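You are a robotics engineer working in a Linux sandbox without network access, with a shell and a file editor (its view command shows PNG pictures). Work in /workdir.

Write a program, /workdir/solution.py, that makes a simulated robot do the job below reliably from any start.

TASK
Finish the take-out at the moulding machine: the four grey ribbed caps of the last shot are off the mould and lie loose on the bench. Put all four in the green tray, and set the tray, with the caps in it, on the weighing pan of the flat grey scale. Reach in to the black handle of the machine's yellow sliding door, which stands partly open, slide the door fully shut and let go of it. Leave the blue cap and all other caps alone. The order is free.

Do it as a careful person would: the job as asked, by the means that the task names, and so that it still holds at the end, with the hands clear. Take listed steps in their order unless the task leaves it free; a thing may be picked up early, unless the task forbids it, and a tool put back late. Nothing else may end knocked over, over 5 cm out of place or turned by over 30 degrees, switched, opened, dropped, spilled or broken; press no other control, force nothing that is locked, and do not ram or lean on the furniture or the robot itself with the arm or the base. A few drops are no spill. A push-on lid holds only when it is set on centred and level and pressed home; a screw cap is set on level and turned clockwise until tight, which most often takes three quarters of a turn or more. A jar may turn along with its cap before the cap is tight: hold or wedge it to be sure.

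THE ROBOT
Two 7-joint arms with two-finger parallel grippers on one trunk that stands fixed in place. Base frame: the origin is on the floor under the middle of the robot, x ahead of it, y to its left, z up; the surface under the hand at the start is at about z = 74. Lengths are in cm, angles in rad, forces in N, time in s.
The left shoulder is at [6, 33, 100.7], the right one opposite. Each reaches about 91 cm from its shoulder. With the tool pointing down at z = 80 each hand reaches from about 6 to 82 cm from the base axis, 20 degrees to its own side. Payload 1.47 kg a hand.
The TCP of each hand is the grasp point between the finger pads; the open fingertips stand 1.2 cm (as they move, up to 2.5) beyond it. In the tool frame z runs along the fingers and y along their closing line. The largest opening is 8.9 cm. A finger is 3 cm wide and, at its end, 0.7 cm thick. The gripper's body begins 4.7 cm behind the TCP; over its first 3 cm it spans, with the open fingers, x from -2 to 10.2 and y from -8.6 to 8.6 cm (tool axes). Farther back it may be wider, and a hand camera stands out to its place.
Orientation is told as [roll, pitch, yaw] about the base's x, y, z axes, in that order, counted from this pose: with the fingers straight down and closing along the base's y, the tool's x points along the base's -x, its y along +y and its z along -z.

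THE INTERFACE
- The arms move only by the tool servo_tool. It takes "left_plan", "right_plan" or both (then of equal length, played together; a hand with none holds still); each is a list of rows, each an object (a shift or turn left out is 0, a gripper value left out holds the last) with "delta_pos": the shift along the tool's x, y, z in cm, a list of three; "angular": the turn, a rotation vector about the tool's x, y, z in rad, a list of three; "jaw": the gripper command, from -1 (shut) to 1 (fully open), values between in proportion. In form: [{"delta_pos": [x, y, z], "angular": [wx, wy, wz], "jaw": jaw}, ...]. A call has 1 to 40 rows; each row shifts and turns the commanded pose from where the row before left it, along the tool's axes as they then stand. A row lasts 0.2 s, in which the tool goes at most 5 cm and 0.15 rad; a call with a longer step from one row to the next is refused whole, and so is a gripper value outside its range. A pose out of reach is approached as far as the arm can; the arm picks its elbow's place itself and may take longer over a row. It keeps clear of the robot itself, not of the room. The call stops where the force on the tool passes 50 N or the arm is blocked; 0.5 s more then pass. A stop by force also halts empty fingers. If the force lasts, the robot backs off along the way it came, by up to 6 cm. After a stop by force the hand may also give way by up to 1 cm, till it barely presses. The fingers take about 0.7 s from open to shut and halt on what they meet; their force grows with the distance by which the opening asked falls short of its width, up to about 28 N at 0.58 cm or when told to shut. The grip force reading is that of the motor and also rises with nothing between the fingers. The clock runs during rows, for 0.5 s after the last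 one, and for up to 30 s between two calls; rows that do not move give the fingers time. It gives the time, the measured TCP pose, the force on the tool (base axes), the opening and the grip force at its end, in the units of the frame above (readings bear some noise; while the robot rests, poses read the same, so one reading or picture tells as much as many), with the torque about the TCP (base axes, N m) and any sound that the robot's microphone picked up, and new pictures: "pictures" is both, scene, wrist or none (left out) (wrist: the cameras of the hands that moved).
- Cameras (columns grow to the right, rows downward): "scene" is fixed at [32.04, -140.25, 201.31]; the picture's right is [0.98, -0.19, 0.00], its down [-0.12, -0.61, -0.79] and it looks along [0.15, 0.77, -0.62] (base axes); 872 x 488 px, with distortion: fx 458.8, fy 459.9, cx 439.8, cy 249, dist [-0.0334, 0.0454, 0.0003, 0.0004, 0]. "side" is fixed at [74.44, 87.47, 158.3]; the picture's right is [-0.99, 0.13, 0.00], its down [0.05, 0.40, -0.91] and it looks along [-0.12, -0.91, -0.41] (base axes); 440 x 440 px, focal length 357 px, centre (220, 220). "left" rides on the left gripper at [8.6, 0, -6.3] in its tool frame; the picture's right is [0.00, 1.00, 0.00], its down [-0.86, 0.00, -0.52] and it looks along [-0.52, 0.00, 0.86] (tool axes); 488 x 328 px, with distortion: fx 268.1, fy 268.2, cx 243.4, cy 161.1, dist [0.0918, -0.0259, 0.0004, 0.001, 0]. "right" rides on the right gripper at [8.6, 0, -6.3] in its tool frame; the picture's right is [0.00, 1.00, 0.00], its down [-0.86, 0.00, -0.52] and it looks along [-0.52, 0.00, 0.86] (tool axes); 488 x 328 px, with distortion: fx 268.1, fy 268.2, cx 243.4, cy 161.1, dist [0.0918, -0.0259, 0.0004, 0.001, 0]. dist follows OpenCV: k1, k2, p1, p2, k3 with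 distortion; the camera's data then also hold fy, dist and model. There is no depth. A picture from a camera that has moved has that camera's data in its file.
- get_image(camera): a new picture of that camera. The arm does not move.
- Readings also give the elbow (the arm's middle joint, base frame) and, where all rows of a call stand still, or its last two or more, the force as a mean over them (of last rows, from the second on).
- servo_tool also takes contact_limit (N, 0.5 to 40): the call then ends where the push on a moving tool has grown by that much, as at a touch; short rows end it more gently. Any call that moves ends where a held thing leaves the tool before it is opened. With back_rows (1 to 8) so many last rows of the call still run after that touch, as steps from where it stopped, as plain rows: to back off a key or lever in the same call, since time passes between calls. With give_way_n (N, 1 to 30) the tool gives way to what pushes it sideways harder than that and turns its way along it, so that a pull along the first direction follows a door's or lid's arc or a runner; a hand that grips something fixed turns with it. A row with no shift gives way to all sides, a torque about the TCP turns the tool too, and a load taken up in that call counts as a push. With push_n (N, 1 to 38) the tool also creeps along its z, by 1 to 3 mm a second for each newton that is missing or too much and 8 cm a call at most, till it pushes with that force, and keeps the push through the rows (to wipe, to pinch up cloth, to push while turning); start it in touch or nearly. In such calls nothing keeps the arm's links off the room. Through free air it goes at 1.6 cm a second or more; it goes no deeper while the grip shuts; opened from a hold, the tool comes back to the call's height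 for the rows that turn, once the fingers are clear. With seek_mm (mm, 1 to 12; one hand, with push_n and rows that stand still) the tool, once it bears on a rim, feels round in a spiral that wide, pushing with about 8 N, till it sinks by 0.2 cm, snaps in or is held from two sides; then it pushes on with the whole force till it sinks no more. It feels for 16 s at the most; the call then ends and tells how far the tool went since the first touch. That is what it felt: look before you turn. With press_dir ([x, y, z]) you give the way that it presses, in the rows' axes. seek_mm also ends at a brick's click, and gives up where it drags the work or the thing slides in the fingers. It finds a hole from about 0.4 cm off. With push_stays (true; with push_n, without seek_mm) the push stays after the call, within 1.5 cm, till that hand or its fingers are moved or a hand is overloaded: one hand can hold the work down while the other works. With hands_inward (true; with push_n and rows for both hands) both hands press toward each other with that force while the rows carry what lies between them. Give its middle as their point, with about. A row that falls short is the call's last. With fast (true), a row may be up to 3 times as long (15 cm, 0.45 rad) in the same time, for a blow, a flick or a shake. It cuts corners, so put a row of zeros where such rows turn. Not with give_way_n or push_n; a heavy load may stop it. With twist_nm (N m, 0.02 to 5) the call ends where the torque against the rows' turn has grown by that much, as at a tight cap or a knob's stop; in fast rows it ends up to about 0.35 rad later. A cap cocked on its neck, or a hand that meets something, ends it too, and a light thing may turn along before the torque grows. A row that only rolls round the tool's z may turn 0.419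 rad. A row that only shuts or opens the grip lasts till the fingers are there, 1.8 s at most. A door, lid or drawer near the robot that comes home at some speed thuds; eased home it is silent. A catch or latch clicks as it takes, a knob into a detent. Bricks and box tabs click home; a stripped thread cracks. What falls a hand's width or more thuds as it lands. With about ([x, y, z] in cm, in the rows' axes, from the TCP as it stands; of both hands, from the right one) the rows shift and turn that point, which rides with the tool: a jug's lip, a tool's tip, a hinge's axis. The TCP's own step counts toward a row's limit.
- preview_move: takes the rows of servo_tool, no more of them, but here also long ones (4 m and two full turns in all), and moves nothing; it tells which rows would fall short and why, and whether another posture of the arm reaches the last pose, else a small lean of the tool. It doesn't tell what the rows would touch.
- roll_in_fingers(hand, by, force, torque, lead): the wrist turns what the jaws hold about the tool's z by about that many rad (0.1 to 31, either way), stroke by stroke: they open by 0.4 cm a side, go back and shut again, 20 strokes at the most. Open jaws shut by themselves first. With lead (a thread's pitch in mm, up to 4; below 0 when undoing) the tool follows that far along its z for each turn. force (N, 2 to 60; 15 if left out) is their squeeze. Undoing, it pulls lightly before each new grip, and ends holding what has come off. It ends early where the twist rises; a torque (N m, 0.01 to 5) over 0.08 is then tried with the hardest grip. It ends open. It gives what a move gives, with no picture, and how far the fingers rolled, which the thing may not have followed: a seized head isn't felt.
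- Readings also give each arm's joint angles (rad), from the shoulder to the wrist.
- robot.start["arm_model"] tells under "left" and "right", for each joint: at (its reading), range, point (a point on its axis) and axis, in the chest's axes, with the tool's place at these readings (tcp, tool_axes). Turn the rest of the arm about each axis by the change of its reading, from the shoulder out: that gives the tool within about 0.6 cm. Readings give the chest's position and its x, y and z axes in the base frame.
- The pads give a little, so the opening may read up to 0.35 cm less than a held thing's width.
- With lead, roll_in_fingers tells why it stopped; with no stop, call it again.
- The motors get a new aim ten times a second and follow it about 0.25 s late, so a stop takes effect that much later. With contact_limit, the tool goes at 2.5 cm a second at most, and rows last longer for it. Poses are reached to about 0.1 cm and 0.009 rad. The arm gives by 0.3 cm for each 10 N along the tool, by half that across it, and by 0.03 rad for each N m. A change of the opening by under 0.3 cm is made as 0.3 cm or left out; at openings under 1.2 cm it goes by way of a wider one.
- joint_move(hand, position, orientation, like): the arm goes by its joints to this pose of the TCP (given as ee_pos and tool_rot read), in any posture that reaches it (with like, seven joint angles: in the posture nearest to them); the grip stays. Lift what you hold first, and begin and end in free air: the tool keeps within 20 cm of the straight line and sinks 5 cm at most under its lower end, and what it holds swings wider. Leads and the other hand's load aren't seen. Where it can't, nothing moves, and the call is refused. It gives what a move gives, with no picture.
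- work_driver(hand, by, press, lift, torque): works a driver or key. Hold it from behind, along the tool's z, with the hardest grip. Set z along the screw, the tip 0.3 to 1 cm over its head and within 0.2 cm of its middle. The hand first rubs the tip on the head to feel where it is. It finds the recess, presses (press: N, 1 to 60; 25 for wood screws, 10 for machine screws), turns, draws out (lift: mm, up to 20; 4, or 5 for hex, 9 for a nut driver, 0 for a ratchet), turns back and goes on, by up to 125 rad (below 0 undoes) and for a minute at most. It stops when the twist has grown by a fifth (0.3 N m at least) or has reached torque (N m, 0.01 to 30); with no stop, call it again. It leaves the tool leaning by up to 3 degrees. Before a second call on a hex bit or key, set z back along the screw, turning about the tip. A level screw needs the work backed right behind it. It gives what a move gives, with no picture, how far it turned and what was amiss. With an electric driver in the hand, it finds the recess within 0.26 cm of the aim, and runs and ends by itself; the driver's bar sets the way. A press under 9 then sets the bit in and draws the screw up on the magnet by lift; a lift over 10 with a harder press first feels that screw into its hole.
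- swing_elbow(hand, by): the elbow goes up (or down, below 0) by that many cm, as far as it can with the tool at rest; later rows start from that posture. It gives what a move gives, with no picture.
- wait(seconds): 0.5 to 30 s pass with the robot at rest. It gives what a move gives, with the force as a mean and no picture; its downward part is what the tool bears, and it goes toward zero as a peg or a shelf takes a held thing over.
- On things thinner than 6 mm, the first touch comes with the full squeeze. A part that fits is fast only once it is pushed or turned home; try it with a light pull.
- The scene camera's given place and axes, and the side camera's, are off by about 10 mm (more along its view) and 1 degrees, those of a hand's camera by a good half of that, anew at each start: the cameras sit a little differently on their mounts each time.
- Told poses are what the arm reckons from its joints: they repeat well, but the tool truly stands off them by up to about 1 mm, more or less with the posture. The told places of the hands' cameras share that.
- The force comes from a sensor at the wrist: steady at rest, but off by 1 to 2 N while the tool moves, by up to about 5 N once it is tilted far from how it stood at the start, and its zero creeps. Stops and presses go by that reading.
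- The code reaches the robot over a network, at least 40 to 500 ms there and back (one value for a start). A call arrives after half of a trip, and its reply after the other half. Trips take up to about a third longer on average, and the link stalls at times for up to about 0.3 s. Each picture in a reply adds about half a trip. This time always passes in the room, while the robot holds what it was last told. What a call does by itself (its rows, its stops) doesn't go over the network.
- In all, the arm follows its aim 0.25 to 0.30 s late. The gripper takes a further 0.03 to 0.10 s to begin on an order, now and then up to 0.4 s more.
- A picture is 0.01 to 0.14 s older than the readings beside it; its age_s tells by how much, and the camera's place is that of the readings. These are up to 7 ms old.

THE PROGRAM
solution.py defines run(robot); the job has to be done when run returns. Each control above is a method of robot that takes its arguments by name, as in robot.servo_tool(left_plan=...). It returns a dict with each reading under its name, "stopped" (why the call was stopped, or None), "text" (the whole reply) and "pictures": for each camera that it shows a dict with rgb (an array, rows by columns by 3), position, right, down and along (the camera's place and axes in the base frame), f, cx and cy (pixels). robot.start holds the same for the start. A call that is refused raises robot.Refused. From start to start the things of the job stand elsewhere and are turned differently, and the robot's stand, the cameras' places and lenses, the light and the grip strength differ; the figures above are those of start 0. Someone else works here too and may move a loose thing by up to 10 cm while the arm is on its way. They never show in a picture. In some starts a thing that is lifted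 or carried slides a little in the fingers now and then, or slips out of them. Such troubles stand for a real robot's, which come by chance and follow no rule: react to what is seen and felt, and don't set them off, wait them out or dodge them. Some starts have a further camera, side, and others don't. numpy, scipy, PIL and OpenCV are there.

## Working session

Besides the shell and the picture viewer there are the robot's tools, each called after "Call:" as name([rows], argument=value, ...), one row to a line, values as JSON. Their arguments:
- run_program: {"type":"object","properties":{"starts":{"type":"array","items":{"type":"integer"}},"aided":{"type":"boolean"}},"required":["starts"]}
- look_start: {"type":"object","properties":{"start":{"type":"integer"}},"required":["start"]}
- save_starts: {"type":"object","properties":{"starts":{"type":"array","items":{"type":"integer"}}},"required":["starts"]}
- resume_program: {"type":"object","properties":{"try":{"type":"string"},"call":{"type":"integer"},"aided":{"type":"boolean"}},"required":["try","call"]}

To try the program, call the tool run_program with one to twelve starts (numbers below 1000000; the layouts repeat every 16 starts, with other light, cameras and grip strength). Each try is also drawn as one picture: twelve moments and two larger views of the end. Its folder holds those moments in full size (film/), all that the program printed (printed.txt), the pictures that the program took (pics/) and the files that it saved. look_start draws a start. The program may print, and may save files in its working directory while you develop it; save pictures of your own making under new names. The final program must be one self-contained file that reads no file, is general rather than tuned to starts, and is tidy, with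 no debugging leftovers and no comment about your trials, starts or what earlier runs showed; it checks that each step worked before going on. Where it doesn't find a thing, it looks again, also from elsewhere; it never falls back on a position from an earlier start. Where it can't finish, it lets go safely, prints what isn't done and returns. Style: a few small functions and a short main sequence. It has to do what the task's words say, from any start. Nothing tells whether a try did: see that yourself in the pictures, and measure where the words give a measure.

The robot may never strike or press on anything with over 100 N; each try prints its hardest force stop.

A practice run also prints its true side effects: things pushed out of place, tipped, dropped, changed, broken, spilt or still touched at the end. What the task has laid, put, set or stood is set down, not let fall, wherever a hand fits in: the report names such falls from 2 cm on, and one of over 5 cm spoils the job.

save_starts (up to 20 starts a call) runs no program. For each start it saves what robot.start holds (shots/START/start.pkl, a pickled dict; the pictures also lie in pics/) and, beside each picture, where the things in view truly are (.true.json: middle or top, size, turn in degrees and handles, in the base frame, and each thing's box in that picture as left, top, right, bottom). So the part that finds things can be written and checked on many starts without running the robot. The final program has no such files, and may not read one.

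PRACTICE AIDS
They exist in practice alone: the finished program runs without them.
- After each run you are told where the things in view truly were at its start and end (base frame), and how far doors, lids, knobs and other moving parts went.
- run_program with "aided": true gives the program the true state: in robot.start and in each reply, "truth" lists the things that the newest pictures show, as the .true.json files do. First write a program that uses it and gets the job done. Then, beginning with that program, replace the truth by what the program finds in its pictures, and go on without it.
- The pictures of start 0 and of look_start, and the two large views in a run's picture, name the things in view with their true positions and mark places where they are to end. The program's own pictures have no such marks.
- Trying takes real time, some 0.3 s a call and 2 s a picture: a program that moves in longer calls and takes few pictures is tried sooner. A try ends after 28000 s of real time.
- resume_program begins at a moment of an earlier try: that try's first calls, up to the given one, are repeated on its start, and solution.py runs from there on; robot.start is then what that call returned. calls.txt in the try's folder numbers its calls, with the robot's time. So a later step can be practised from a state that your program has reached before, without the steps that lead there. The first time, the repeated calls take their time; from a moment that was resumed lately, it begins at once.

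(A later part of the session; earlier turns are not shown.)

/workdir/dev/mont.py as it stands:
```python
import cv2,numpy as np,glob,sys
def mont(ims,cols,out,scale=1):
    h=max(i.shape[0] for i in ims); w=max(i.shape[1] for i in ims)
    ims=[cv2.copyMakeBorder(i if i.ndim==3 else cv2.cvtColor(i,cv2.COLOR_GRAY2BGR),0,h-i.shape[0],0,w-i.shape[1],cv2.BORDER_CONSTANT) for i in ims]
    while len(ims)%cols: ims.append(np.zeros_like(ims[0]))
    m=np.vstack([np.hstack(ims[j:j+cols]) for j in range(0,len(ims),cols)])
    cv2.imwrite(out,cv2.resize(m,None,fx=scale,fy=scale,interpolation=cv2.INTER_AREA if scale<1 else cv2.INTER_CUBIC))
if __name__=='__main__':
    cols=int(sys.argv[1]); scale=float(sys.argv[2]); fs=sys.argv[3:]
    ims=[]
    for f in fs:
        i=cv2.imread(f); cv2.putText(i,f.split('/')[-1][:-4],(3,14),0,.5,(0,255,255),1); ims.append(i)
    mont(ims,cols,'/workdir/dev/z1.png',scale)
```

```bash
cd /workdir && sed -n 420,900p dev/master.py
```

```text
        self.jaws(0)
        self.holding = least < self.gap < most
        if not self.holding:
            raise Setback(f"the fingers shut to {self.gap} cm")

    def carry(self, *path):
        held = self.gap
        try:
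            self.move(*path, step=2.0, turn=0.06)
        finally:
            self.holding = self.gap > held / 2
        if not self.holding:
            raise Setback("the thing has slipped out")

    def lower(self, z):
        """Goes gently down to height z or to a touch, and gives what is left of the way."""
        self.play(self.rows([raised(self.pose, z - self.pose[2])], 0.3, 0.12), contact_limit=5)
        LOG("         left", round(self.pose[2] - z, 2))
        return self.pose[2] - z

    def straddle(self, pose, allowance):
        """Lowers the open fingers to the pose, and gives how far above it they have had to stay."""
        left = self.lower(pose[2])
        if left > allowance:
            raise Setback("a finger met something on its way down")
        if left > 0.4:
            self.move(raised(self.pose, 0.4))
        return self.pose[2] - pose[2]

    def let_go(self):
        """Sets down whatever is held where it is, and rises clear of the bench."""
        if self.holding:
            self.lower(BENCH + 2)
            self.holding = False
        if self.pose[2] < BENCH + 15:
            self.jaws(min(self.gap + 1.6, OPEN))
            self.play(self.rows([raised(self.pose, BENCH + 18 - self.pose[2])], 3.0, 0.12))

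    def picture(self):
        """A picture, and the corners of the fingers that hide part of it."""
        tip = fingertip(self.gap) + 0.2
        finger = np.array([[x, self.gap / 2 + y, z] for x in (-1.5, 1.5)
                           for y, z in ((-0.1, tip), (0.8, tip), (-0.1, -4), (2.2, -4))])
        fingers = [self.pose[:3] + finger * [1, side, 1] @ self.axes.T for side in (-1, 1)]
        return self.robot.get_image(camera=self.name)["pictures"][self.name], fingers

    def view(self, picture, fingers):
        return View(picture, np.median(self.camera_shifts or [np.zeros(3)], 0), fingers)

    def look(self):
        return self.view(*self.picture())

    def look_round_fingers(self):
        """Views with shut and with open jaws; the fingertips in them tell where the camera truly is."""
        shots = []
        for gap in (0, OPEN):
            self.jaws(gap)
            shots.append(self.picture())
        shut, opened = (View(picture, np.zeros(3)) for picture, _ in shots)
        tips = find_fingertips(opened, shut)
        if tips and abs(tips[0][1] - tips[1][1]) < 15:
            shift = meet(self.pose[:3] + OPEN_TIPS @ self.axes.T, opened.rays(tips)) - opened.position
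            if np.linalg.norm(shift) < 3:
                self.camera_shifts.append(shift @ opened.axes)
        return [self.view(*shot) for shot in shots]

    def look_from(self, pose):
        self.set_out()
        self.swing(pose)
        if self.gap < OPEN - 0.3:
            self.jaws(OPEN)
        return self.look()


def nearest(hands, place):
    """The hands, the one whose shoulder is nearer to the place first."""
    return sorted(hands, key=lambda hand: abs(place - hand.shoulder))


def overlook(place, height):
    """The pose that holds the hand camera this high over a place, looking straight down."""
    camera = np.array([place.real, place.imag, BENCH + height])
    return np.array([*(camera - tool_axes(PI, LOOK_DOWN) @ [8.6, 0, -6.3]), PI, LOOK_DOWN])


def hold_pose(place, level, gap, yaw, lean):
    """The pose in which the pads are at a place, with the fingertips just above the level."""
    place = place + 1.1 * np.sin(lean) * np.exp(1j * yaw)
    z = level + 0.45 + fingertip(gap) * np.cos(lean) + 1.5 * abs(np.sin(lean))
    return np.array([place.real, place.imag, z, yaw, lean])


def crowding(obstacles, place, yaw, inner, outer):
    """A cost for obstacles near the fingers, which sweep from inner to outer on both sides of a place."""
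    sweep = np.array([[-1.5], [0], [1.5]]) + 1j * np.outer([-1, 1], np.linspace(inner, outer, 12)).ravel()
    return 2 * max(0, 2 - obstacles.query(xy(place + sweep.ravel() * np.exp(1j * yaw)))[0].min()) ** 3


# ---------------------------------------------------------------- the bench

class Bench:
    """What is known of the tray, the scale, the caps and the clutter round them."""

    def __init__(self, hands):
        self.hands = hands
        self.tray = self.scale = None
        self.loose, self.in_tray, self.mishaps, self.clutter = [], [], [], None

    def hands_by_distance(self):
        return nearest(self.hands, (self.tray.middle + self.scale.middle) / 2)

    def level_at(self, place):
        return SCALE_TOP if within(self.scale, SCALE_SIZE, place, 0.5) else BENCH

    def survey(self, attempt):
        """Looks over the whole bench, from somewhat different places at each attempt."""
        offset = 5 * np.exp(2.4j * attempt) if attempt else 0
        views = []
        for hand, y in product(self.hands, (48, 15)):
            hand.set_out()
            hand.swing(overlook(43 + 1j * y * hand.side + offset, 58))
            views += hand.look_round_fingers()
        self.tray = find_tray(views)
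        self.scale = find_scale(views) or self.scale
        if not self.scale:
            raise Setback("the scale is not in sight")
        beside_tray = ~within(self.tray, TRAY_SIZE, GRID, -3)
        bench_ys = GRID[0, (stitch(views, View.grey, BENCH) * beside_tray).sum(0) > 0].imag
        caps = [cap for level, least in ((SCALE_TOP, 0.42), (BENCH, 0.33)) for cap in find_caps(views, level, least)
                if self.level_at(cap) == level and not within(self.tray, TRAY_SIZE, cap)]
        if self.clutter is None:
            marks = GRID[(abs(stitch(views, View.edges, BENCH + 1.5)) > 0.9) & beside_tray]
            self.clutter = marks[np.all([abs(marks - cap) > 4.5 for cap in caps]
                                        + [marks.real > 19, ~within(self.scale, SCALE_SIZE, marks, -2)], 0)]
        for view in views if self.mishaps else ():
            caps += [cap for cap in find_strays(view, 0.45)
                     if self.is_bare(cap) and all(abs(cap - other) > 4.6 for other in caps)]
        self.loose = [cap for cap in caps if cap.real > 17 and cap.imag in bench_ys]
        LOG("survey", np.round(self.scale.middle, 1), np.round(self.loose, 1))

    def inspect_tray(self):
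        """Looks down into the tray, following it if it is not where it was."""
        for _ in range(3):
            aim = self.tray.middle
            view = self.hands_by_distance()[0].look_from(overlook(aim - 3, 43))
            tray = find_tray([view])
            self.tray = tray._replace(level=min(tray.level, self.level_at(tray.middle)))
            if abs(tray.middle - aim) < 3:
                break
        self.in_tray = find_caps_in(tray, view)
        LOG("  in tray", np.round((np.array(self.in_tray) - self.tray.middle) / self.tray.heading, 1))

    def inspect_scale(self):
        """Looks down on the scale's display; only a tray that stands on the scale can hide it."""
        view = self.hands_by_distance()[0].look_from(overlook(self.scale.middle + DISPLAY * self.scale.heading, 40))
        scale = find_scale([view])
        if not scale and self.tray.level == BENCH:
            raise Setback("the scale is not where it was seen")
        self.scale = scale or self.scale

    def is_bare(self, place):
        """Whether nothing but a cap can be at this place."""
        return (not within(self.tray, TRAY_SIZE, place) and not within(self.scale, SCALE_SIZE, place, -0.8)
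                and np.sum(abs(self.clutter - place) < 3.4) < 25)

    def obstacles(self, but=None):
        """A search tree of the outlines of what is known to lie on the bench, but for one thing."""
        outlines = [circle(CAP_RADIUS, cap)[0] for cap in self.loose + self.in_tray]
        outlines += [thing.middle + thing.heading * rectangle(size)[0]
                     for thing, size in ((self.tray, TRAY_SIZE), (self.scale, SCALE_SIZE)) if thing is not but]
        return cKDTree(xy(np.hstack(outlines + [self.clutter])))

    def tray_is_on_pan(self):
        pan, key = (self.scale.middle + self.scale.heading * part for part in (PAN, TARE_KEY))
        return (self.tray.level == SCALE_TOP and abs(self.tray.middle - pan) < 3.5
                and not within(self.tray, TRAY_SIZE, key, -0.9))


# ---------------------------------------------------------------- the caps

def free_spots(bench):
    """Places for a cap in the tray with their costs; the best leave the long walls' middles free."""
    local = np.array([complex(u, v) for u, v in product(np.arange(-9.5, 10), np.arange(-5.5, 6))])
    spots = bench.tray.middle + bench.tray.heading * local
    costs = 0.5 * abs(abs(local.real) + 1j * abs(local.imag) - (7.5 + 4.5j))
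    return [(cost, spot) for cost, spot in zip(costs, spots) if all(abs(spot - cap) > 7.3 for cap in bench.in_tray)]


def cap_holds(hand, obstacles, spots, level, lean, luck):
    """The ways to hold a cap at one of the spots as (cost, pose), the best first."""
    holds = []
    for (cost, spot), yaw in product(spots, np.arange(0.3, 6.1, 0.2)):
        pose = hold_pose(spot, level, 2 * CAP_RADIUS, yaw, lean)
        cost += hand.strain(pose) + np.random.uniform(0, luck)
        if cost < np.inf:
            holds.append((cost + crowding(obstacles, spot, yaw, 1.5, 5.2), pose))
    return sorted(holds, key=lambda hold: hold[0])


def plan_cap(bench, cap, luck):
    """A hand, and the poses in which it takes the cap up and sets it down level."""
    obstacles, spots = bench.obstacles(), sorted(free_spots(bench), key=lambda spot: spot[0])
    plans = []
    for rank, hand in enumerate(bench.hands_by_distance()):
        for lean in (0, -0.25, 0.25, 0.45):
            picks = cap_holds(hand, obstacles, [(0, cap)], bench.level_at(cap), lean, luck)[:6:2]
            places = cap_holds(hand, obstacles, spots[:60] if picks else [], bench.tray.level + TRAY_FLOOR, lean, luck)
            plans += [(a + b + 2 * rank, hand, pick, place) for (a, pick), (b, place) in product(picks, places[:12:4])]
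    for cost, hand, pick, place in sorted(plans, key=lambda plan: plan[0])[:25]:
        if hand.can_follow([raised(pick, 13), pick, *cap_way(pick, place), place, raised(place, 13)]):
            LOG("cap", np.round(cap, 1), hand.name, round(cost, 1), pick[3:].round(2), place.round(1))
            return hand, pick, place
        LOG("  preview fails", hand.name, pick.round(1), place.round(1))
    raise Setback("no way was found to bring the cap to the tray")


def cap_way(pick, place):
    """The way between two holds, low but clear of the tray's wall."""
    z = place[2] - TRAY_FLOOR + TRAY_HEIGHT + 1.1
    return [raised(pose, z - pose[2]) for pose in (pick, place)]


def bring_cap(bench, cap, luck, flat=True):
    bench.loose = [other for other in bench.loose if abs(other - cap) > 3]
    hand, pick, place = plan_cap(bench, cap, luck)
    hand.set_out()
    hand.jaws(8.2)
    hand.move(raised(pick, 13), raised(pick, 6.5))
    if flat:
        seen = [place for place in find_caps([hand.look()], bench.level_at(cap), 0.18) if abs(place - cap) < 2.5]
        if not seen:
            raise Setback("the cap is not where it was seen")
        pick[:2] += xy(seen[0] - cap)
        hand.move(raised(pick, 6.5))
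    place = raised(place, hand.straddle(pick, 0.9 if flat else 2.4))
    hand.grip(2.2, 6.4)
    way = cap_way(pick, place)
    hand.carry(*way)
    if hand.lower(place[2] - 1) > 2.7:
        hand.carry(*way[::-1])
        raise Setback("the place in the tray is not free")
    hand.holding = False


def bring_stray(bench, place, luck):
    """Looks closely round a place, and if a cap is there, brings it however it lies."""
    for _ in range(2):
        view = nearest(bench.hands, place)[0].look_from(overlook(place, 28))
        strays = [cap for cap in find_strays(view, 0.22) if abs(cap - place) < 11 and bench.is_bare(cap)]
        if not strays:
            return
        place = min(strays, key=lambda cap: abs(cap - place))
    bring_cap(bench, place, luck, flat=False)


def fill_tray(bench, luck):
    """Brings the caps to the tray. One that is lost is sought at once, for it may stand in the others' way."""
    suspects = list(bench.mishaps)
    while len(bench.in_tray) < CAP_COUNT and (suspects or bench.loose):
        step, place = (bring_stray, suspects.pop()) if suspects else (bring_cap, bench.loose[0])
        if not try_step(bench.hands, step, bench, place, luck + 0.3 * len(bench.mishaps)) and len(bench.mishaps) < 10:
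            suspects += [complex(*hand.pose[:2]) for hand in bench.hands if not hand.parked]
            bench.mishaps += suspects[-1:]
        bench.inspect_tray()


# ---------------------------------------------------------------- the tray

def tray_way(bench, grip, yaw, lean, turn):
    """The pose that holds the tray's wall at grip (in the tray's axes), and the way to the pan.

    The tray is squared up first and then goes straight sideways, so that it never hangs over the tare key.
    """
    tray, scale = bench.tray, bench.scale
    aside = np.clip(((tray.middle - scale.middle) / scale.heading).imag, -22, 22)
    squared, goal = (scale.middle + scale.heading * (TRAY_ON_PAN + 1j * y) for y in (aside, 0))
    stations = [(tray.middle + share * (squared - tray.middle), share * turn) for share in np.linspace(0, 1, 7)]
    holds = [hold_pose(middle + grip * tray.heading * np.exp(1j * turned), BENCH + TRAY_FLOOR, 0, yaw + turned, lean)
             for middle, turned in stations + [(goal, turn)]]
    return raised(holds[0], tray.level - BENCH), [raised(hold, TRAY_LIFT) for hold in holds]


def plan_tray(bench, luck):
    """A hand, the pose in which it takes the tray up, and its way to the pan."""
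    tray, obstacles = bench.tray, bench.obstacles(but=bench.tray)
    plans = []
    for (rank, hand), along, wall, flip, end, lean in product(
            enumerate(bench.hands_by_distance()), (0, -2.5, 2.5), (-1, 1), (-1, 1), (-1j, 1j), (0, -0.25, 0.25)):
        grip, yaw = along + 1j * wall * (TRAY_SIZE[1] / 2 - 0.2), np.angle(flip * tray.heading) % (2 * PI)
        turn = np.angle(end * bench.scale.heading / tray.heading)
        pick, way = tray_way(bench, grip, yaw, lean, turn)
        cost = (hand.strain(pick) + hand.strain(way[-1]) + abs(turn) + abs(along) + rank + np.random.uniform(0, luck)
                + crowding(obstacles, tray.middle + grip * tray.heading, yaw, 0.8, 2.4))
        if cost < np.inf:
            plans.append((cost, hand, pick, way))
    for cost, hand, pick, way in sorted(plans, key=lambda plan: plan[0])[:25]:
        if hand.can_follow([raised(pick, 15), pick, *way, raised(way[-1], -3)]):
            LOG("tray", hand.name, round(cost, 1), pick.round(2), way[-1].round(2))
            return hand, pick, way
        LOG("  preview fails", hand.name, pick.round(2), way[-1].round(2))
    raise Setback("no way was found to bring the tray to the scale")


def weigh_tray(bench, luck):
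    hand, pick, way = plan_tray(bench, luck)
    hand.set_out()
    hand.jaws(3)
    hand.move(raised(pick, 15), raised(pick, 8))
    if tray_misfit(hand.look(), bench.tray) > 0.15 + 0.1 * luck:
        raise Setback("the tray is not where it was seen")
    hand.move(raised(pick, 5))
    above = hand.straddle(pick, 2)
    hand.grip(0.1, 1.2)
    hand.carry(*[raised(pose, above) for pose in way])
    hand.let_go()
    bench.tray = Thing(bench.scale.middle + TRAY_ON_PAN * bench.scale.heading, 1j * bench.scale.heading, SCALE_TOP)


# ---------------------------------------------------------------- the door

def facing_door(x, y, z):
    return np.array([x, y, z, PI, PI / 2])


def distant_views(hands, shift):
    """Views along the machine's front, each taken only when it is asked for."""
    for y in range(34 + shift, -50, -16):
        yield nearest(hands, 1j * y)[0].look_from(facing_door(50, y, 135))


def close_views(hand, x, y):
    for aside in (6, -6, 1):
        hand.move(facing_door(x - 22, y + aside, 129))
        yield hand.look()


def slide_home(hand):
    """Slides the held door slowly to the right, till it has clicked and stands at its stop."""
    hand.heard_click = False
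    for _ in range(8):
        start = hand.pose[1]
        stopped = hand.play(hand.rows([hand.pose - [0, 11.9, 0, 0, 0]], 0.3, 0.12), contact_limit=26)["stopped"]
        LOG("door", round(start - hand.pose[1], 1), bool(stopped), hand.heard_click)
        if hand.heard_click and stopped:
            return hand.pose[1]
        if start - hand.pose[1] < 0.3:
            break
    raise Setback("the door has not latched")


def shut_door(hands, attempt):
    x, y, _ = find_handle(distant_views(hands, -4 * attempt))
    hand = nearest(hands, 1j * (y - 10))[0]
    hand.park()
    hand.look_round_fingers()
    hand.set_out()
    hand.swing(facing_door(x - 22, y + 6, 129))
    hold = facing_door(*find_handle(close_views(hand, x, y)))
    LOG("handle", round(x, 1), round(y, 1), hold.round(1))
    hand.swing(hold - [16, 0, 0, 0, 0])
    hand.move(hold - [9, 0, 0, 0, 0])
    try:
        hand.move(hold, step=0.5, contact_limit=10)
        hand.grip(2.5, 5)
        stop = slide_home(hand)
    finally:
        hand.holding = False
        hand.jaws(OPEN)
        hand.play(hand.rows([hand.pose - [12, 0, 0, 0, 0]], 0.5, 0.12), contact_limit=20)
    if abs(find_handle(close_views(hand, hold[0], stop))[1] - stop) > 2:
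        raise Setback("the door has not stayed shut")


# ---------------------------------------------------------------- the job

def try_step(hands, step, *arguments):
    """Runs a step and tells whether it worked; either way it ends with the hands empty and clear."""
    try:
        step(*arguments)
        return True
    except (Setback, hands[0].robot.Refused) as setback:
        print(f"{step.__name__}: {setback}")
        LOG(f"SETBACK {step.__name__}: {setback}")
        return False
    finally:
        for hand in hands:
            hand.let_go()


def clear_bench(bench, attempt, last):
    """One attempt at the work on the bench; the later it is, the more luck has a say in the choice of holds."""
    luck = 0.7 * attempt
    bench.survey(attempt)
    bench.inspect_tray()
    fill_tray(bench, luck)
    if len(bench.in_tray) < CAP_COUNT and not last:
        raise Setback("not all caps are in the tray yet")
    if not bench.tray_is_on_pan():
        bench.inspect_scale()
        bench.inspect_tray()
        weigh_tray(bench, luck)
        bench.inspect_scale()
        bench.inspect_tray()
    if len(bench.in_tray) < CAP_COUNT or not bench.tray_is_on_pan():
        raise Setback("the tray is not yet on the pan with all caps")


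def run(robot):
    left, right = hands = Hand(robot, "left", 1), Hand(robot, "right", -1)
    left.other, right.other = right, left
    bench = Bench(hands)
    for hand in hands:
        hand.park()
    door_done = any(try_step(hands, shut_door, hands, attempt) for attempt in range(4))
    bench_done = any(try_step(hands, clear_bench, bench, attempt, attempt >= 5) for attempt in range(9))
    for hand in hands:
        hand.park()
    if not door_done:
        print("Not done: the door is not known to be shut.")
    if not bench_done:
        print("Not done: the tray with all four caps is not known to be on the pan.")
```

```bash
cd /workdir && cat dev/t32.py; cat dev/rp.py; cat dev/t14.py; cat dev/inject.py; cat dev/inject3.py; cat dev/sum.py; ls runs | tail -20; ls shots | head -80
```

```text
import glob,cv2,numpy as np
rows=[]
seen=set()
for f in sorted(glob.glob('/workdir/shots/*/pics/000_*.png')+glob.glob('/workdir/runs/*/pics/000_*.png')):
    cam=f[:-4].split('_')[-1]
    if cam not in('left','right'): continue
    s=f.split('/')[3].split('start')[-1]
    if (s,cam) in seen: continue
    seen.add((s,cam))
    im=np.float32(cv2.imread(f)); g=im.mean(-1)
    pale=im[(im.max(-1)<1.6*im.min(-1))&(g>np.median(g))]
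    cast=np.median(pale/pale.mean(-1,keepdims=True),0) if len(pale) else np.zeros(3)
    lap=abs(g-cv2.GaussianBlur(g,(0,0),1.))
    rows.append((s,cam,np.median(g),np.percentile(g,95),(im.min(-1)>248).mean(),np.median(lap)/np.median(g)*100,np.percentile(lap,99.5)/np.percentile(g,95)*100,abs(cast-1).max(),f))
print(len(rows))
for k,name in ((2,'median'),(3,'p95'),(4,'clip'),(5,'noise'),(6,'sharp'),(7,'cast')):
    r=sorted(rows,key=lambda x:x[k])
    print(name,' '.join(f'{x[0]}{x[1][0]}:{x[k]:.2f}' for x in r[:5]),'| mid',f'{r[len(r)//2][k]:.2f}','|',' '.join(f'{x[0]}{x[1][0]}:{x[k]:.2f}' for x in r[-5:]))
pick=[]
for k,ends in ((3,(0,1,2,-1,-2)),(4,(-1,-2)),(5,(-1,-2)),(6,(0,1)),(7,(-1,))):
    r=sorted(rows,key=lambda x:x[k]); pick+=[r[e] for e in ends]
ims=[cv2.putText(cv2.resize(cv2.imread(x[-1]),None,fx=.66,fy=.66,interpolation=cv2.INTER_AREA),x[0]+x[1],(2,14),0,.55,(0,255,255),2) for x in pick]
cv2.imwrite('z1.png',np.vstack([np.hstack(ims[:6]),np.hstack(ims[6:])]))
import json,glob,cv2,numpy as np,sys
sys.path.insert(0,'/workdir/dev')
from mont import mont
def pics(run):
    out=[]
    for f in sorted(glob.glob(f'/workdir/runs/{run}/pics/*.json')):
        if '/000_' in f or 'true' in f: continue
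        p={k:np.array(v) if isinstance(v,list) else v for k,v in json.load(open(f)).items()}
        p['rgb']=cv2.imread(f[:-5]+'.png')[...,::-1]; p['name']=f.split('/')[-1][:-5]; out.append(p)
    return out
from rp import *; import master; from master import *
from multiprocessing import Pool
import re
def fingers(p,gap):
    axes=np.stack([p['right'],p['down'],p['along']],1)
    C=np.array([[0,1,0],[-.856,0,-.517],[-.517,0,.856]]).T
    T=axes@C.T; tcp=p['position']-T@[8.6,0,-6.3]
    tip=fingertip(gap)+.2
    f=np.array([[x,gap/2+y,z] for x in(-1.5,1.5) for y,z in((-.1,tip),(.8,tip),(-.1,-4),(2.2,-4))])
    return [tcp+f*[1,s,1]@T.T for s in(-1,1)]
def mk(p,gap,shift=np.zeros(3)): return View(p,shift,fingers(p,gap))
def surveys(run):
    P=[p for p in pics(run) if abs(p['position'][2]-132)<.7 and p['along'][2]<-.9]
    out=[];i=0
    while i+8<=len(P):
        Q=P[i:i+8]
        if ['left' in q['name'] for q in Q]==[True]*4+[False]*4 and abs(Q[0]['position'][1]-Q[2]['position'][1])>20: out.append(Q); i+=8
        else: i+=2
    return out
def cal(Q):
    sh=[]
    for a,b in zip(Q[::2],Q[1::2]):
        s,o=View(a,np.zeros(3)),View(b,np.zeros(3)); t=find_fingertips(o,s)
        axes=o.axes; C=np.array([[0,1,0],[-.856,0,-.517],[-.517,0,.856]]).T; T=axes@C.T; tcp=b['position']-T@[8.6,0,-6.3]
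        if t and abs(t[0][1]-t[1][1])<15: sh.append((meet(tcp+OPEN_TIPS@T.T,o.rays(t))-o.position)@o.axes)
    return np.median(sh,0) if sh else np.zeros(3)
def job(s):
    out=[]
    master.LOG=lambda *a: out.append(' '.join(map(str,a)))
    for Q in surveys(f'010_start{s}')[:3]:
        sl,sr=cal(Q[:4]),cal(Q[4:])
        V=[mk(q,(0,OPEN)[k%2],sl if k<4 else sr) for k,q in enumerate(Q)]
        out.append(f'== {s} {Q[0]["name"]}')
        try: t=find_tray(V)
        except Setback as e: out.append('XXX'); continue
        find_scale(V,t)
        bt=~within(t,TRAY_SIZE,GRID,-2); ys=GRID[0,(stitch(V,View.grey,BENCH)*bt).sum(0)>0].imag
        out.append(f'  ys {ys.min():.0f} {ys.max():.0f} n={len(ys)*.2:.0f}')
        find_caps(V,BENCH,.18)
    return '\n'.join(out)
if __name__=='__main__':
    with Pool(2) as p: print('\n'.join(p.map(job,(0,2,3,5,7,11,12,20))))


# ---- development only: fault injection
import random
RNG = random.Random()
BUDGET = {"cap": 3, "tray": 2, "move": 2}
_carry, _bring, _weigh = Hand.carry, bring_cap, weigh_tray


def carry(self, *path):
    kind = "cap" if self.gap > 2 else "tray"
    if BUDGET[kind] and RNG.random() < (0.55 if kind == "cap" else 0.9):
        BUDGET[kind] -= 1
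        rows = self.rows(path, 2.0, 0.06)
        k = RNG.randint(int(len(rows) * 0.4), len(rows))
        self.play(rows[:k])
        LOG("INJECT drop", kind, k, len(rows), self.pose.round(1))
        self.jaws(min(self.gap + 1.5, OPEN))
        self.jaws(0)
        self.holding = False
        raise Setback("slipped (injected)")
    return _carry(self, *path)


def bring_cap(bench, cap, luck, flat=True):
    if BUDGET["move"] and RNG.random() < 0.15:
        BUDGET["move"] -= 1
        d = RNG.uniform(3, 10) * np.exp(1j * RNG.uniform(0, 6.28))
        LOG("INJECT tray belief shifted for cap", np.round(d, 1))
        bench.tray = bench.tray._replace(middle=bench.tray.middle + d)
        bench.in_tray = [c + d for c in bench.in_tray]
    return _bring(bench, cap, luck, flat)


def weigh_tray(bench, luck):
    if BUDGET["move"] and RNG.random() < 0.35:
        BUDGET["move"] -= 1
        d = RNG.uniform(3, 10) * np.exp(1j * RNG.uniform(0, 6.28))
        LOG("INJECT tray belief shifted", np.round(d, 1), np.round(d / bench.tray.heading, 1))
        bench.tray = bench.tray._replace(middle=bench.tray.middle + d)
        bench.in_tray = [c + d for c in bench.in_tray]
    return _weigh(bench, luck)


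Hand.carry = carry


# ---- development only: drop one or two caps right on the tray's wall
import random
RNG = random.Random()
BUDGET = [2]
BENCHES = []
_carry, _bring = Hand.carry, bring_cap


def bring_cap(bench, cap, luck, flat=True):
    BENCHES[:] = [bench]
    return _bring(bench, cap, luck, flat)


def carry(self, *path):
    tray = BENCHES[0].tray
    if self.gap > 2 and BUDGET[0] and len(path) == 2 and (len(BENCHES[0].loose) in (3, 0)):
        BUDGET[0] -= 1
        off = RNG.uniform(-1.0, 1.8)
        pose = next(p for p in np.linspace(*path, 400) if within(tray, TRAY_SIZE, complex(*p[:2]), -off))
        self.move(path[0], pose, step=2.0, turn=0.06)
        LOG("INJECT drop on wall", round(off, 1), self.pose.round(1))
        self.jaws(min(self.gap + 1.5, OPEN))
        self.holding = False
        raise Setback("slipped (injected)")
    return _carry(self, *path)


Hand.carry = carry
import glob,re,sys
for f in sorted(glob.glob(f'/workdir/runs/{sys.argv[1]}_*/log.txt')):
    L=open(f).read().split('\n')
    left=[l.split()[1] for l in L if l.startswith('         left ')]
    sc=[l.split()[1] for l in L if l.startswith('  scale')]
    i=next(k for k,l in enumerate(L) if l.startswith('survey'))
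    pk=[x.split(':')[1] for x in L[i-1].split()[1:]]
    S=[l for l in L if not l.startswith('      ')]
    hov=[S[k+1].split()[1].split(':')[1] if ':' in S[k+1] else '-' for k,l in enumerate(S) if l.startswith('cap (')]
    tr=[l.split()[1] for l in L if l.startswith('  tray')][:2]
    cost=[l.split()[3] for l in S if l.startswith('cap (')]+[l.split()[2] for l in S if l.startswith('tray ')]
    print(f.split('/')[-2][9:],'T',max(tr),'S',*sc,'|',*pk,'| h',*hov,'| c',*cost,'| L',*left[1::2],'|',sum('SETBACK' in l for l in L),sum('REFUSED' in l for l in L),sum('preview fails' in l for l in L))
019_start504
019_start505
020_start500
020_start501
020_start502
020_start503
020_start504
020_start505
021_start0
021_start2
021_start601
021_start602
021_start603
021_start604
021_start605
021_start606
021_start607
021_start608
021_start609
021_start610
0
1
10
1004
1005
11
12
13
14
15
16
17
18
19
2
2006
2007
3
30008
30009
4
400010
400011
5
555564
555565
6
7
700
701
702
703
704
705
706
707
708
709
710
711
712
713
714
715
716
717
718
719
8
9
999998
999999
```

```bash
cd /workdir/dev && cat > t33.py <<'E'
import glob,cv2,numpy as np
# per-camera colour statistics over all start pictures
rows=[];seen=set()
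for f in sorted(glob.glob('/workdir/shots/*/pics/000_*.png')+glob.glob('/workdir/runs/*/pics/000_*.png')):
    cam=f[:-4].split('_')[-1]
    if cam not in('left','right'): continue
    s=f.split('/')[3].split('start')[-1]
    if (s,cam) in seen: continue
    seen.add((s,cam))
    im=np.float32(cv2.imread(f))[...,::-1]; g=im.mean(-1)
    pale=im[(im.max(-1)<1.7*im.min(-1))&(g>np.median(g))]
    c=np.median(pale/pale.mean(-1,keepdims=True),0)
    rows.append((s+cam[0],c[0]/c[1],c[2]/c[1],c[0]/c[2],np.percentile(g,95)))
for k,n in((1,'r/g'),(2,'b/g'),(3,'r/b'),(4,'p95')):
    r=sorted(rows,key=lambda x:x[k]); print(n,*[f'{x[0]}:{x[k]:.2f}' for x in r[:6]],'|',f'{r[len(r)//2][k]:.2f}','|',*[f'{x[0]}:{x[k]:.2f}' for x in r[-6:]])
E
python3 t33.py; ls /workdir/runs/021_start609/pics | grep png | tr '\n' ' '; python3 mont.py 6 0.6 $(ls /workdir/runs/021_start609/pics/*.png | grep -v "000_s" | head -36)
```

```text
r/g 11l:0.90 610l:0.90 704r:0.90 18r:0.90 124l:0.91 211r:0.91 | 0.96 | 9r:1.04 207l:1.04 13l:1.04 314r:1.07 206l:1.09 999998l:1.22
b/g 999998l:0.91 314r:0.95 314l:0.96 716l:0.97 207l:0.98 601r:0.98 | 1.06 | 105r:1.11 124r:1.11 11l:1.12 18r:1.12 204r:1.14 608r:1.14
r/b 204r:0.80 11l:0.80 18r:0.81 704r:0.81 124l:0.82 608r:0.82 | 0.91 | 9r:1.06 207l:1.06 314l:1.07 206l:1.12 314r:1.12 999998l:1.33
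p95 609l:34.67 24r:110.00 5r:117.00 2006l:126.33 719r:129.00 712r:129.33 | 159.33 | 607r:197.00 711l:198.00 15r:204.33 30008l:205.00 119r:209.00 601l:213.67
000_left.png 000_right.png 000_scene.png 000_side.png 009_left.png 013_left.png 018_left.png 020_left.png 025_left.png 027_left.png 043_left.png 045_left.png 050_left.png 052_left.png 058_left.png 060_left.png 067_right.png 069_right.png 074_right.png 077_right.png 083_left.png 088_left.png 101_left.png 106_left.png 119_left.png 124_left.png 137_left.png 142_left.png 154_left.png 158_left.png 161_left.png 166_left.png 178_left.png 181_left.png 
```

View /workdir/dev/z1.png

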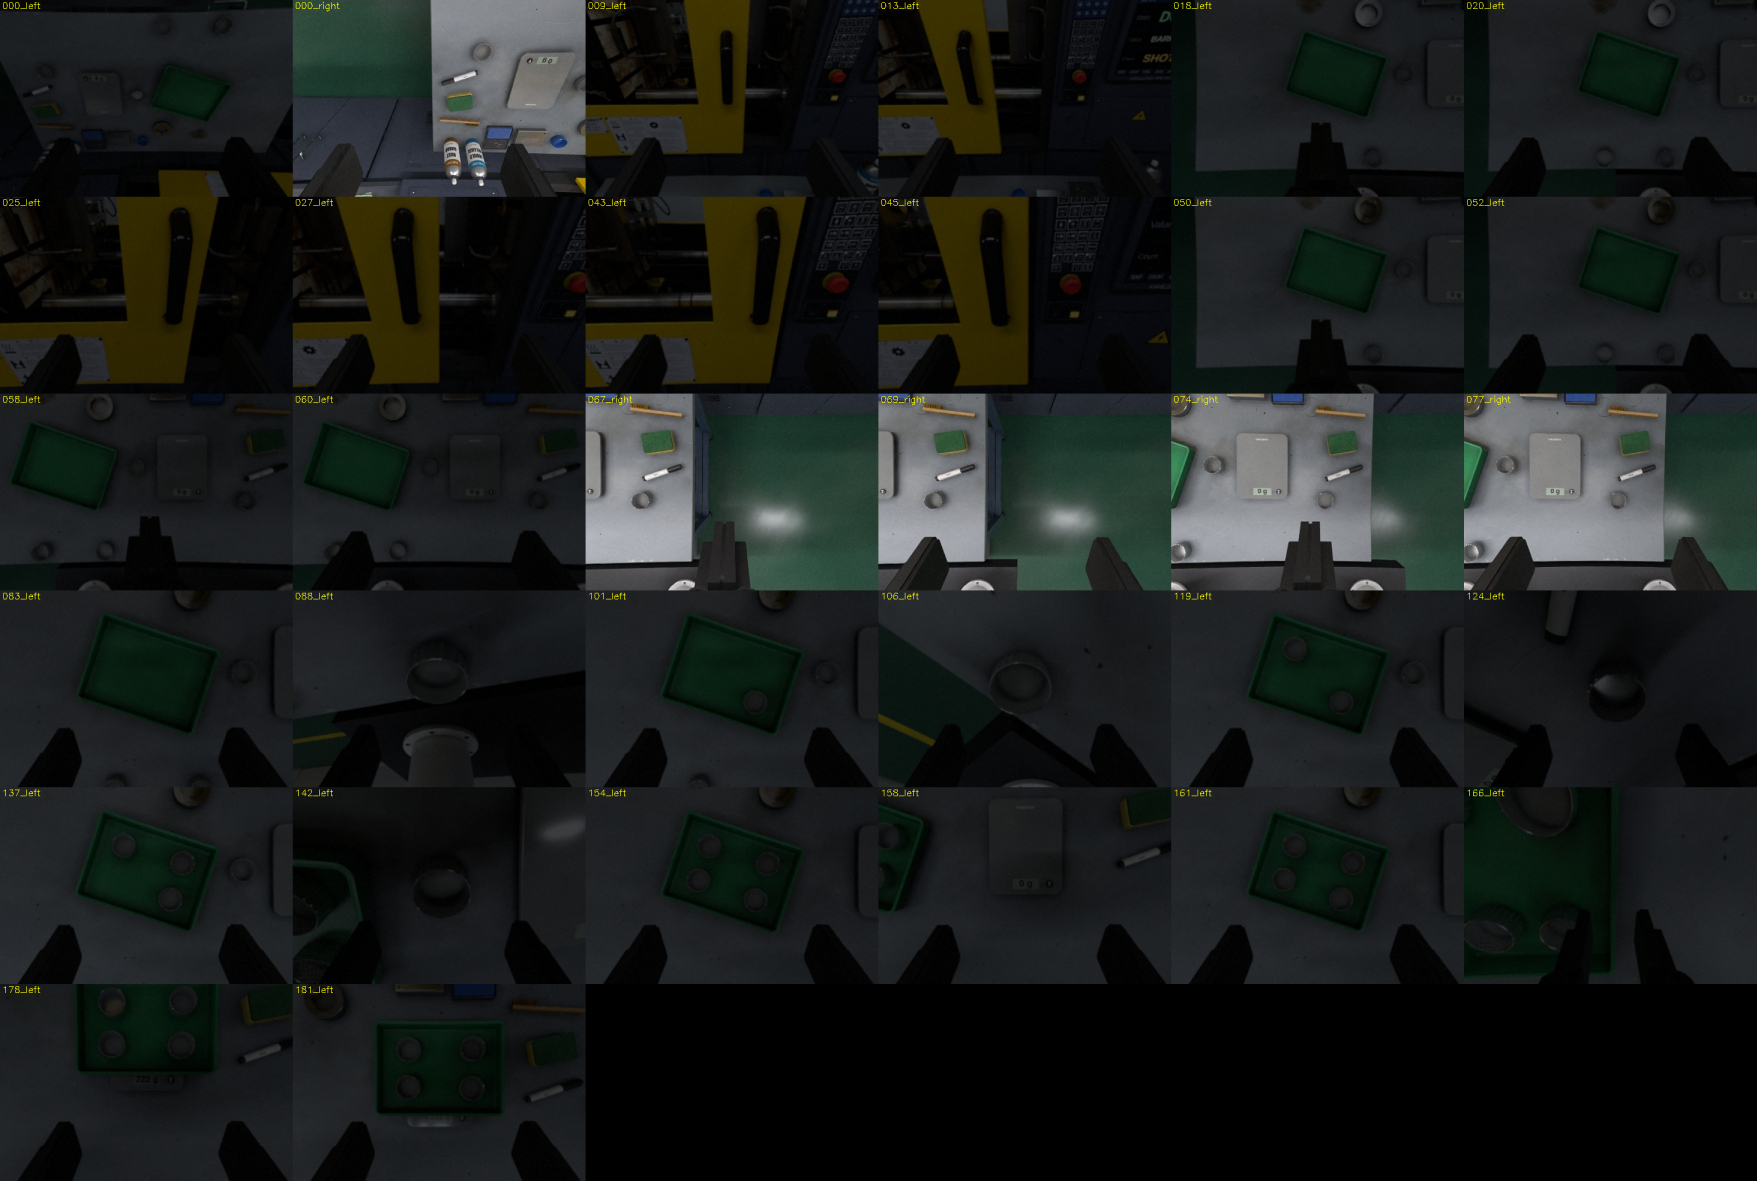

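Call:
save_starts(starts=[2000,2001,2002,2003,2004,2005,2008,2009,2010,2011,2012,2013,2014,2015,2016,2017,2018,2019,2020,2021])

```text
shots/2000: start.pkl, pics/000_scene.true.json, pics/000_right.true.json, pics/000_left.true.json, pics/000_side.true.json
shots/2001: start.pkl, pics/000_scene.true.json, pics/000_right.true.json, pics/000_left.true.json, pics/000_side.true.json
shots/2002: start.pkl, pics/000_scene.true.json, pics/000_right.true.json, pics/000_left.true.json, pics/000_side.true.json
shots/2003: start.pkl, pics/000_scene.true.json, pics/000_right.true.json, pics/000_left.true.json, pics/000_side.true.json
shots/2004: start.pkl, pics/000_scene.true.json, pics/000_right.true.json, pics/000_left.true.json, pics/000_side.true.json
shots/2005: start.pkl, pics/000_scene.true.json, pics/000_right.true.json, pics/000_left.true.json, pics/000_side.true.json
shots/2008: start.pkl, pics/000_scene.true.json, pics/000_right.true.json, pics/000_left.true.json, pics/000_side.true.json
shots/2009: start.pkl, pics/000_scene.true.json, pics/000_right.true.json, pics/000_left.true.json, pics/000_side.true.json
shots/2010: start.pkl, pics/000_scene.true.json, pics/000_right.true.json, pics/000_left.true.json, pics/000_side.true.json
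shots/2011: start.pkl, pics/000_scene.true.json, pics/000_right.true.json, pics/000_left.true.json, pics/000_side.true.json
shots/2012: start.pkl, pics/000_scene.true.json, pics/000_right.true.json, pics/000_left.true.json, pics/000_side.true.json
shots/2013: start.pkl, pics/000_scene.true.json, pics/000_right.true.json, pics/000_left.true.json, pics/000_side.true.json
shots/2014: start.pkl, pics/000_scene.true.json, pics/000_right.true.json, pics/000_left.true.json, pics/000_side.true.json
shots/2015: start.pkl, pics/000_scene.true.json, pics/000_right.true.json, pics/000_left.true.json, pics/000_side.true.json
shots/2016: start.pkl, pics/000_scene.true.json, pics/000_right.true.json, pics/000_left.true.json, pics/000_side.true.json
shots/2017: start.pkl, pics/000_scene.true.json, pics/000_right.true.json, pics/000_left.true.json, pics/000_side.true.json
shots/2018: start.pkl, pics/000_scene.true.json, pics/000_right.true.json, pics/000_left.true.json, pics/000_side.true.json
shots/2019: start.pkl, pics/000_scene.true.json, pics/000_right.true.json, pics/000_left.true.json, pics/000_side.true.json
shots/2020: start.pkl, pics/000_scene.true.json, pics/000_right.true.json, pics/000_left.true.json, pics/000_side.true.json
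shots/2021: start.pkl, pics/000_scene.true.json, pics/000_right.true.json, pics/000_left.true.json, pics/000_side.true.json
```

Call:
save_starts(starts=[2022,2023,2024,2025,2026,2027,2028,2029,2030,2031,2032,2033,2034,2035,2036,2037,2038,2039,2040,2041])

```text
shots/2022: start.pkl, pics/000_scene.true.json, pics/000_right.true.json, pics/000_left.true.json, pics/000_side.true.json
shots/2023: start.pkl, pics/000_scene.true.json, pics/000_right.true.json, pics/000_left.true.json, pics/000_side.true.json
shots/2024: start.pkl, pics/000_scene.true.json, pics/000_right.true.json, pics/000_left.true.json, pics/000_side.true.json
shots/2025: start.pkl, pics/000_scene.true.json, pics/000_right.true.json, pics/000_left.true.json, pics/000_side.true.json
shots/2026: start.pkl, pics/000_scene.true.json, pics/000_right.true.json, pics/000_left.true.json, pics/000_side.true.json
shots/2027: start.pkl, pics/000_scene.true.json, pics/000_right.true.json, pics/000_left.true.json, pics/000_side.true.json
shots/2028: start.pkl, pics/000_scene.true.json, pics/000_right.true.json, pics/000_left.true.json, pics/000_side.true.json
shots/2029: start.pkl, pics/000_scene.true.json, pics/000_right.true.json, pics/000_left.true.json, pics/000_side.true.json
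shots/2030: start.pkl, pics/000_scene.true.json, pics/000_right.true.json, pics/000_left.true.json, pics/000_side.true.json
shots/2031: start.pkl, pics/000_scene.true.json, pics/000_right.true.json, pics/000_left.true.json, pics/000_side.true.json
shots/2032: start.pkl, pics/000_scene.true.json, pics/000_right.true.json, pics/000_left.true.json, pics/000_side.true.json
shots/2033: start.pkl, pics/000_scene.true.json, pics/000_right.true.json, pics/000_left.true.json, pics/000_side.true.json
shots/2034: start.pkl, pics/000_scene.true.json, pics/000_right.true.json, pics/000_left.true.json, pics/000_side.true.json
shots/2035: start.pkl, pics/000_scene.true.json, pics/000_right.true.json, pics/000_left.true.json, pics/000_side.true.json
shots/2036: start.pkl, pics/000_scene.true.json, pics/000_right.true.json, pics/000_left.true.json, pics/000_side.true.json
shots/2037: start.pkl, pics/000_scene.true.json, pics/000_right.true.json, pics/000_left.true.json, pics/000_side.true.json
shots/2038: start.pkl, pics/000_scene.true.json, pics/000_right.true.json, pics/000_left.true.json, pics/000_side.true.json
shots/2039: start.pkl, pics/000_scene.true.json, pics/000_right.true.json, pics/000_left.true.json, pics/000_side.true.json
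shots/2040: start.pkl, pics/000_scene.true.json, pics/000_right.true.json, pics/000_left.true.json, pics/000_side.true.json
shots/2041: start.pkl, pics/000_scene.true.json, pics/000_right.true.json, pics/000_left.true.json, pics/000_side.true.json
```

Call:
save_starts(starts=[2042,2043,2044,2045,2046,2047,2048,2049,2050,2051,2052,2053,2054,2055,2056,2057,2058,2059,2060,2061])

```text
shots/2042: start.pkl, pics/000_scene.true.json, pics/000_right.true.json, pics/000_left.true.json, pics/000_side.true.json
shots/2043: start.pkl, pics/000_scene.true.json, pics/000_right.true.json, pics/000_left.true.json, pics/000_side.true.json
shots/2044: start.pkl, pics/000_scene.true.json, pics/000_right.true.json, pics/000_left.true.json, pics/000_side.true.json
shots/2045: start.pkl, pics/000_scene.true.json, pics/000_right.true.json, pics/000_left.true.json, pics/000_side.true.json
shots/2046: start.pkl, pics/000_scene.true.json, pics/000_right.true.json, pics/000_left.true.json, pics/000_side.true.json
shots/2047: start.pkl, pics/000_scene.true.json, pics/000_right.true.json, pics/000_left.true.json, pics/000_side.true.json
shots/2048: start.pkl, pics/000_scene.true.json, pics/000_right.true.json, pics/000_left.true.json, pics/000_side.true.json
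shots/2049: start.pkl, pics/000_scene.true.json, pics/000_right.true.json, pics/000_left.true.json, pics/000_side.true.json
shots/2050: start.pkl, pics/000_scene.true.json, pics/000_right.true.json, pics/000_left.true.json, pics/000_side.true.json
shots/2051: start.pkl, pics/000_scene.true.json, pics/000_right.true.json, pics/000_left.true.json, pics/000_side.true.json
shots/2052: start.pkl, pics/000_scene.true.json, pics/000_right.true.json, pics/000_left.true.json, pics/000_side.true.json
shots/2053: start.pkl, pics/000_scene.true.json, pics/000_right.true.json, pics/000_left.true.json, pics/000_side.true.json
shots/2054: start.pkl, pics/000_scene.true.json, pics/000_right.true.json, pics/000_left.true.json, pics/000_side.true.json
shots/2055: start.pkl, pics/000_scene.true.json, pics/000_right.true.json, pics/000_left.true.json, pics/000_side.true.json
shots/2056: start.pkl, pics/000_scene.true.json, pics/000_right.true.json, pics/000_left.true.json, pics/000_side.true.json
shots/2057: start.pkl, pics/000_scene.true.json, pics/000_right.true.json, pics/000_left.true.json, pics/000_side.true.json
shots/2058: start.pkl, pics/000_scene.true.json, pics/000_right.true.json, pics/000_left.true.json, pics/000_side.true.json
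shots/2059: start.pkl, pics/000_scene.true.json, pics/000_right.true.json, pics/000_left.true.json, pics/000_side.true.json
shots/2060: start.pkl, pics/000_scene.true.json, pics/000_right.true.json, pics/000_left.true.json, pics/000_side.true.json
shots/2061: start.pkl, pics/000_scene.true.json, pics/000_right.true.json, pics/000_left.true.json, pics/000_side.true.json
```

Call:
save_starts(starts=[2062,2063,2064,2065,2066,2067,2068,2069,2070,2071,2072,2073,2074,2075,2076,2077,2078,2079,2080,2081])

```text
shots/2062: start.pkl, pics/000_scene.true.json, pics/000_right.true.json, pics/000_left.true.json, pics/000_side.true.json
shots/2063: start.pkl, pics/000_scene.true.json, pics/000_right.true.json, pics/000_left.true.json, pics/000_side.true.json
shots/2064: start.pkl, pics/000_scene.true.json, pics/000_right.true.json, pics/000_left.true.json, pics/000_side.true.json
shots/2065: start.pkl, pics/000_scene.true.json, pics/000_right.true.json, pics/000_left.true.json, pics/000_side.true.json
shots/2066: start.pkl, pics/000_scene.true.json, pics/000_right.true.json, pics/000_left.true.json, pics/000_side.true.json
shots/2067: start.pkl, pics/000_scene.true.json, pics/000_right.true.json, pics/000_left.true.json, pics/000_side.true.json
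shots/2068: start.pkl, pics/000_scene.true.json, pics/000_right.true.json, pics/000_left.true.json, pics/000_side.true.json
shots/2069: start.pkl, pics/000_scene.true.json, pics/000_right.true.json, pics/000_left.true.json, pics/000_side.true.json
shots/2070: start.pkl, pics/000_scene.true.json, pics/000_right.true.json, pics/000_left.true.json, pics/000_side.true.json
shots/2071: start.pkl, pics/000_scene.true.json, pics/000_right.true.json, pics/000_left.true.json, pics/000_side.true.json
shots/2072: start.pkl, pics/000_scene.true.json, pics/000_right.true.json, pics/000_left.true.json, pics/000_side.true.json
shots/2073: start.pkl, pics/000_scene.true.json, pics/000_right.true.json, pics/000_left.true.json, pics/000_side.true.json
shots/2074: start.pkl, pics/000_scene.true.json, pics/000_right.true.json, pics/000_left.true.json, pics/000_side.true.json
shots/2075: start.pkl, pics/000_scene.true.json, pics/000_right.true.json, pics/000_left.true.json, pics/000_side.true.json
shots/2076: start.pkl, pics/000_scene.true.json, pics/000_right.true.json, pics/000_left.true.json, pics/000_side.true.json
shots/2077: start.pkl, pics/000_scene.true.json, pics/000_right.true.json, pics/000_left.true.json, pics/000_side.true.json
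shots/2078: start.pkl, pics/000_scene.true.json, pics/000_right.true.json, pics/000_left.true.json, pics/000_side.true.json
shots/2079: start.pkl, pics/000_scene.true.json, pics/000_right.true.json, pics/000_left.true.json, pics/000_side.true.json
shots/2080: start.pkl, pics/000_scene.true.json, pics/000_right.true.json, pics/000_left.true.json, pics/000_side.true.json
shots/2081: start.pkl, pics/000_scene.true.json, pics/000_right.true.json, pics/000_left.true.json, pics/000_side.true.json
```

Call:
save_starts(starts=[2082,2083,2084,2085,2086,2087,2088,2089,2090,2091,2092,2093,2094,2095,2096,2097,2098,2099,2100,2101])

```text
shots/2082: start.pkl, pics/000_scene.true.json, pics/000_right.true.json, pics/000_left.true.json, pics/000_side.true.json
shots/2083: start.pkl, pics/000_scene.true.json, pics/000_right.true.json, pics/000_left.true.json, pics/000_side.true.json
shots/2084: start.pkl, pics/000_scene.true.json, pics/000_right.true.json, pics/000_left.true.json, pics/000_side.true.json
shots/2085: start.pkl, pics/000_scene.true.json, pics/000_right.true.json, pics/000_left.true.json, pics/000_side.true.json
shots/2086: start.pkl, pics/000_scene.true.json, pics/000_right.true.json, pics/000_left.true.json, pics/000_side.true.json
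shots/2087: start.pkl, pics/000_scene.true.json, pics/000_right.true.json, pics/000_left.true.json, pics/000_side.true.json
shots/2088: start.pkl, pics/000_scene.true.json, pics/000_right.true.json, pics/000_left.true.json, pics/000_side.true.json
shots/2089: start.pkl, pics/000_scene.true.json, pics/000_right.true.json, pics/000_left.true.json, pics/000_side.true.json
shots/2090: start.pkl, pics/000_scene.true.json, pics/000_right.true.json, pics/000_left.true.json, pics/000_side.true.json
shots/2091: start.pkl, pics/000_scene.true.json, pics/000_right.true.json, pics/000_left.true.json, pics/000_side.true.json
shots/2092: start.pkl, pics/000_scene.true.json, pics/000_right.true.json, pics/000_left.true.json, pics/000_side.true.json
shots/2093: start.pkl, pics/000_scene.true.json, pics/000_right.true.json, pics/000_left.true.json, pics/000_side.true.json
shots/2094: start.pkl, pics/000_scene.true.json, pics/000_right.true.json, pics/000_left.true.json, pics/000_side.true.json
shots/2095: start.pkl, pics/000_scene.true.json, pics/000_right.true.json, pics/000_left.true.json, pics/000_side.true.json
shots/2096: start.pkl, pics/000_scene.true.json, pics/000_right.true.json, pics/000_left.true.json, pics/000_side.true.json
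shots/2097: start.pkl, pics/000_scene.true.json, pics/000_right.true.json, pics/000_left.true.json, pics/000_side.true.json
shots/2098: start.pkl, pics/000_scene.true.json, pics/000_right.true.json, pics/000_left.true.json, pics/000_side.true.json
shots/2099: start.pkl, pics/000_scene.true.json, pics/000_right.true.json, pics/000_left.true.json, pics/000_side.true.json
shots/2100: start.pkl, pics/000_scene.true.json, pics/000_right.true.json, pics/000_left.true.json, pics/000_side.true.json
shots/2101: start.pkl, pics/000_scene.true.json, pics/000_right.true.json, pics/000_left.true.json, pics/000_side.true.json
```

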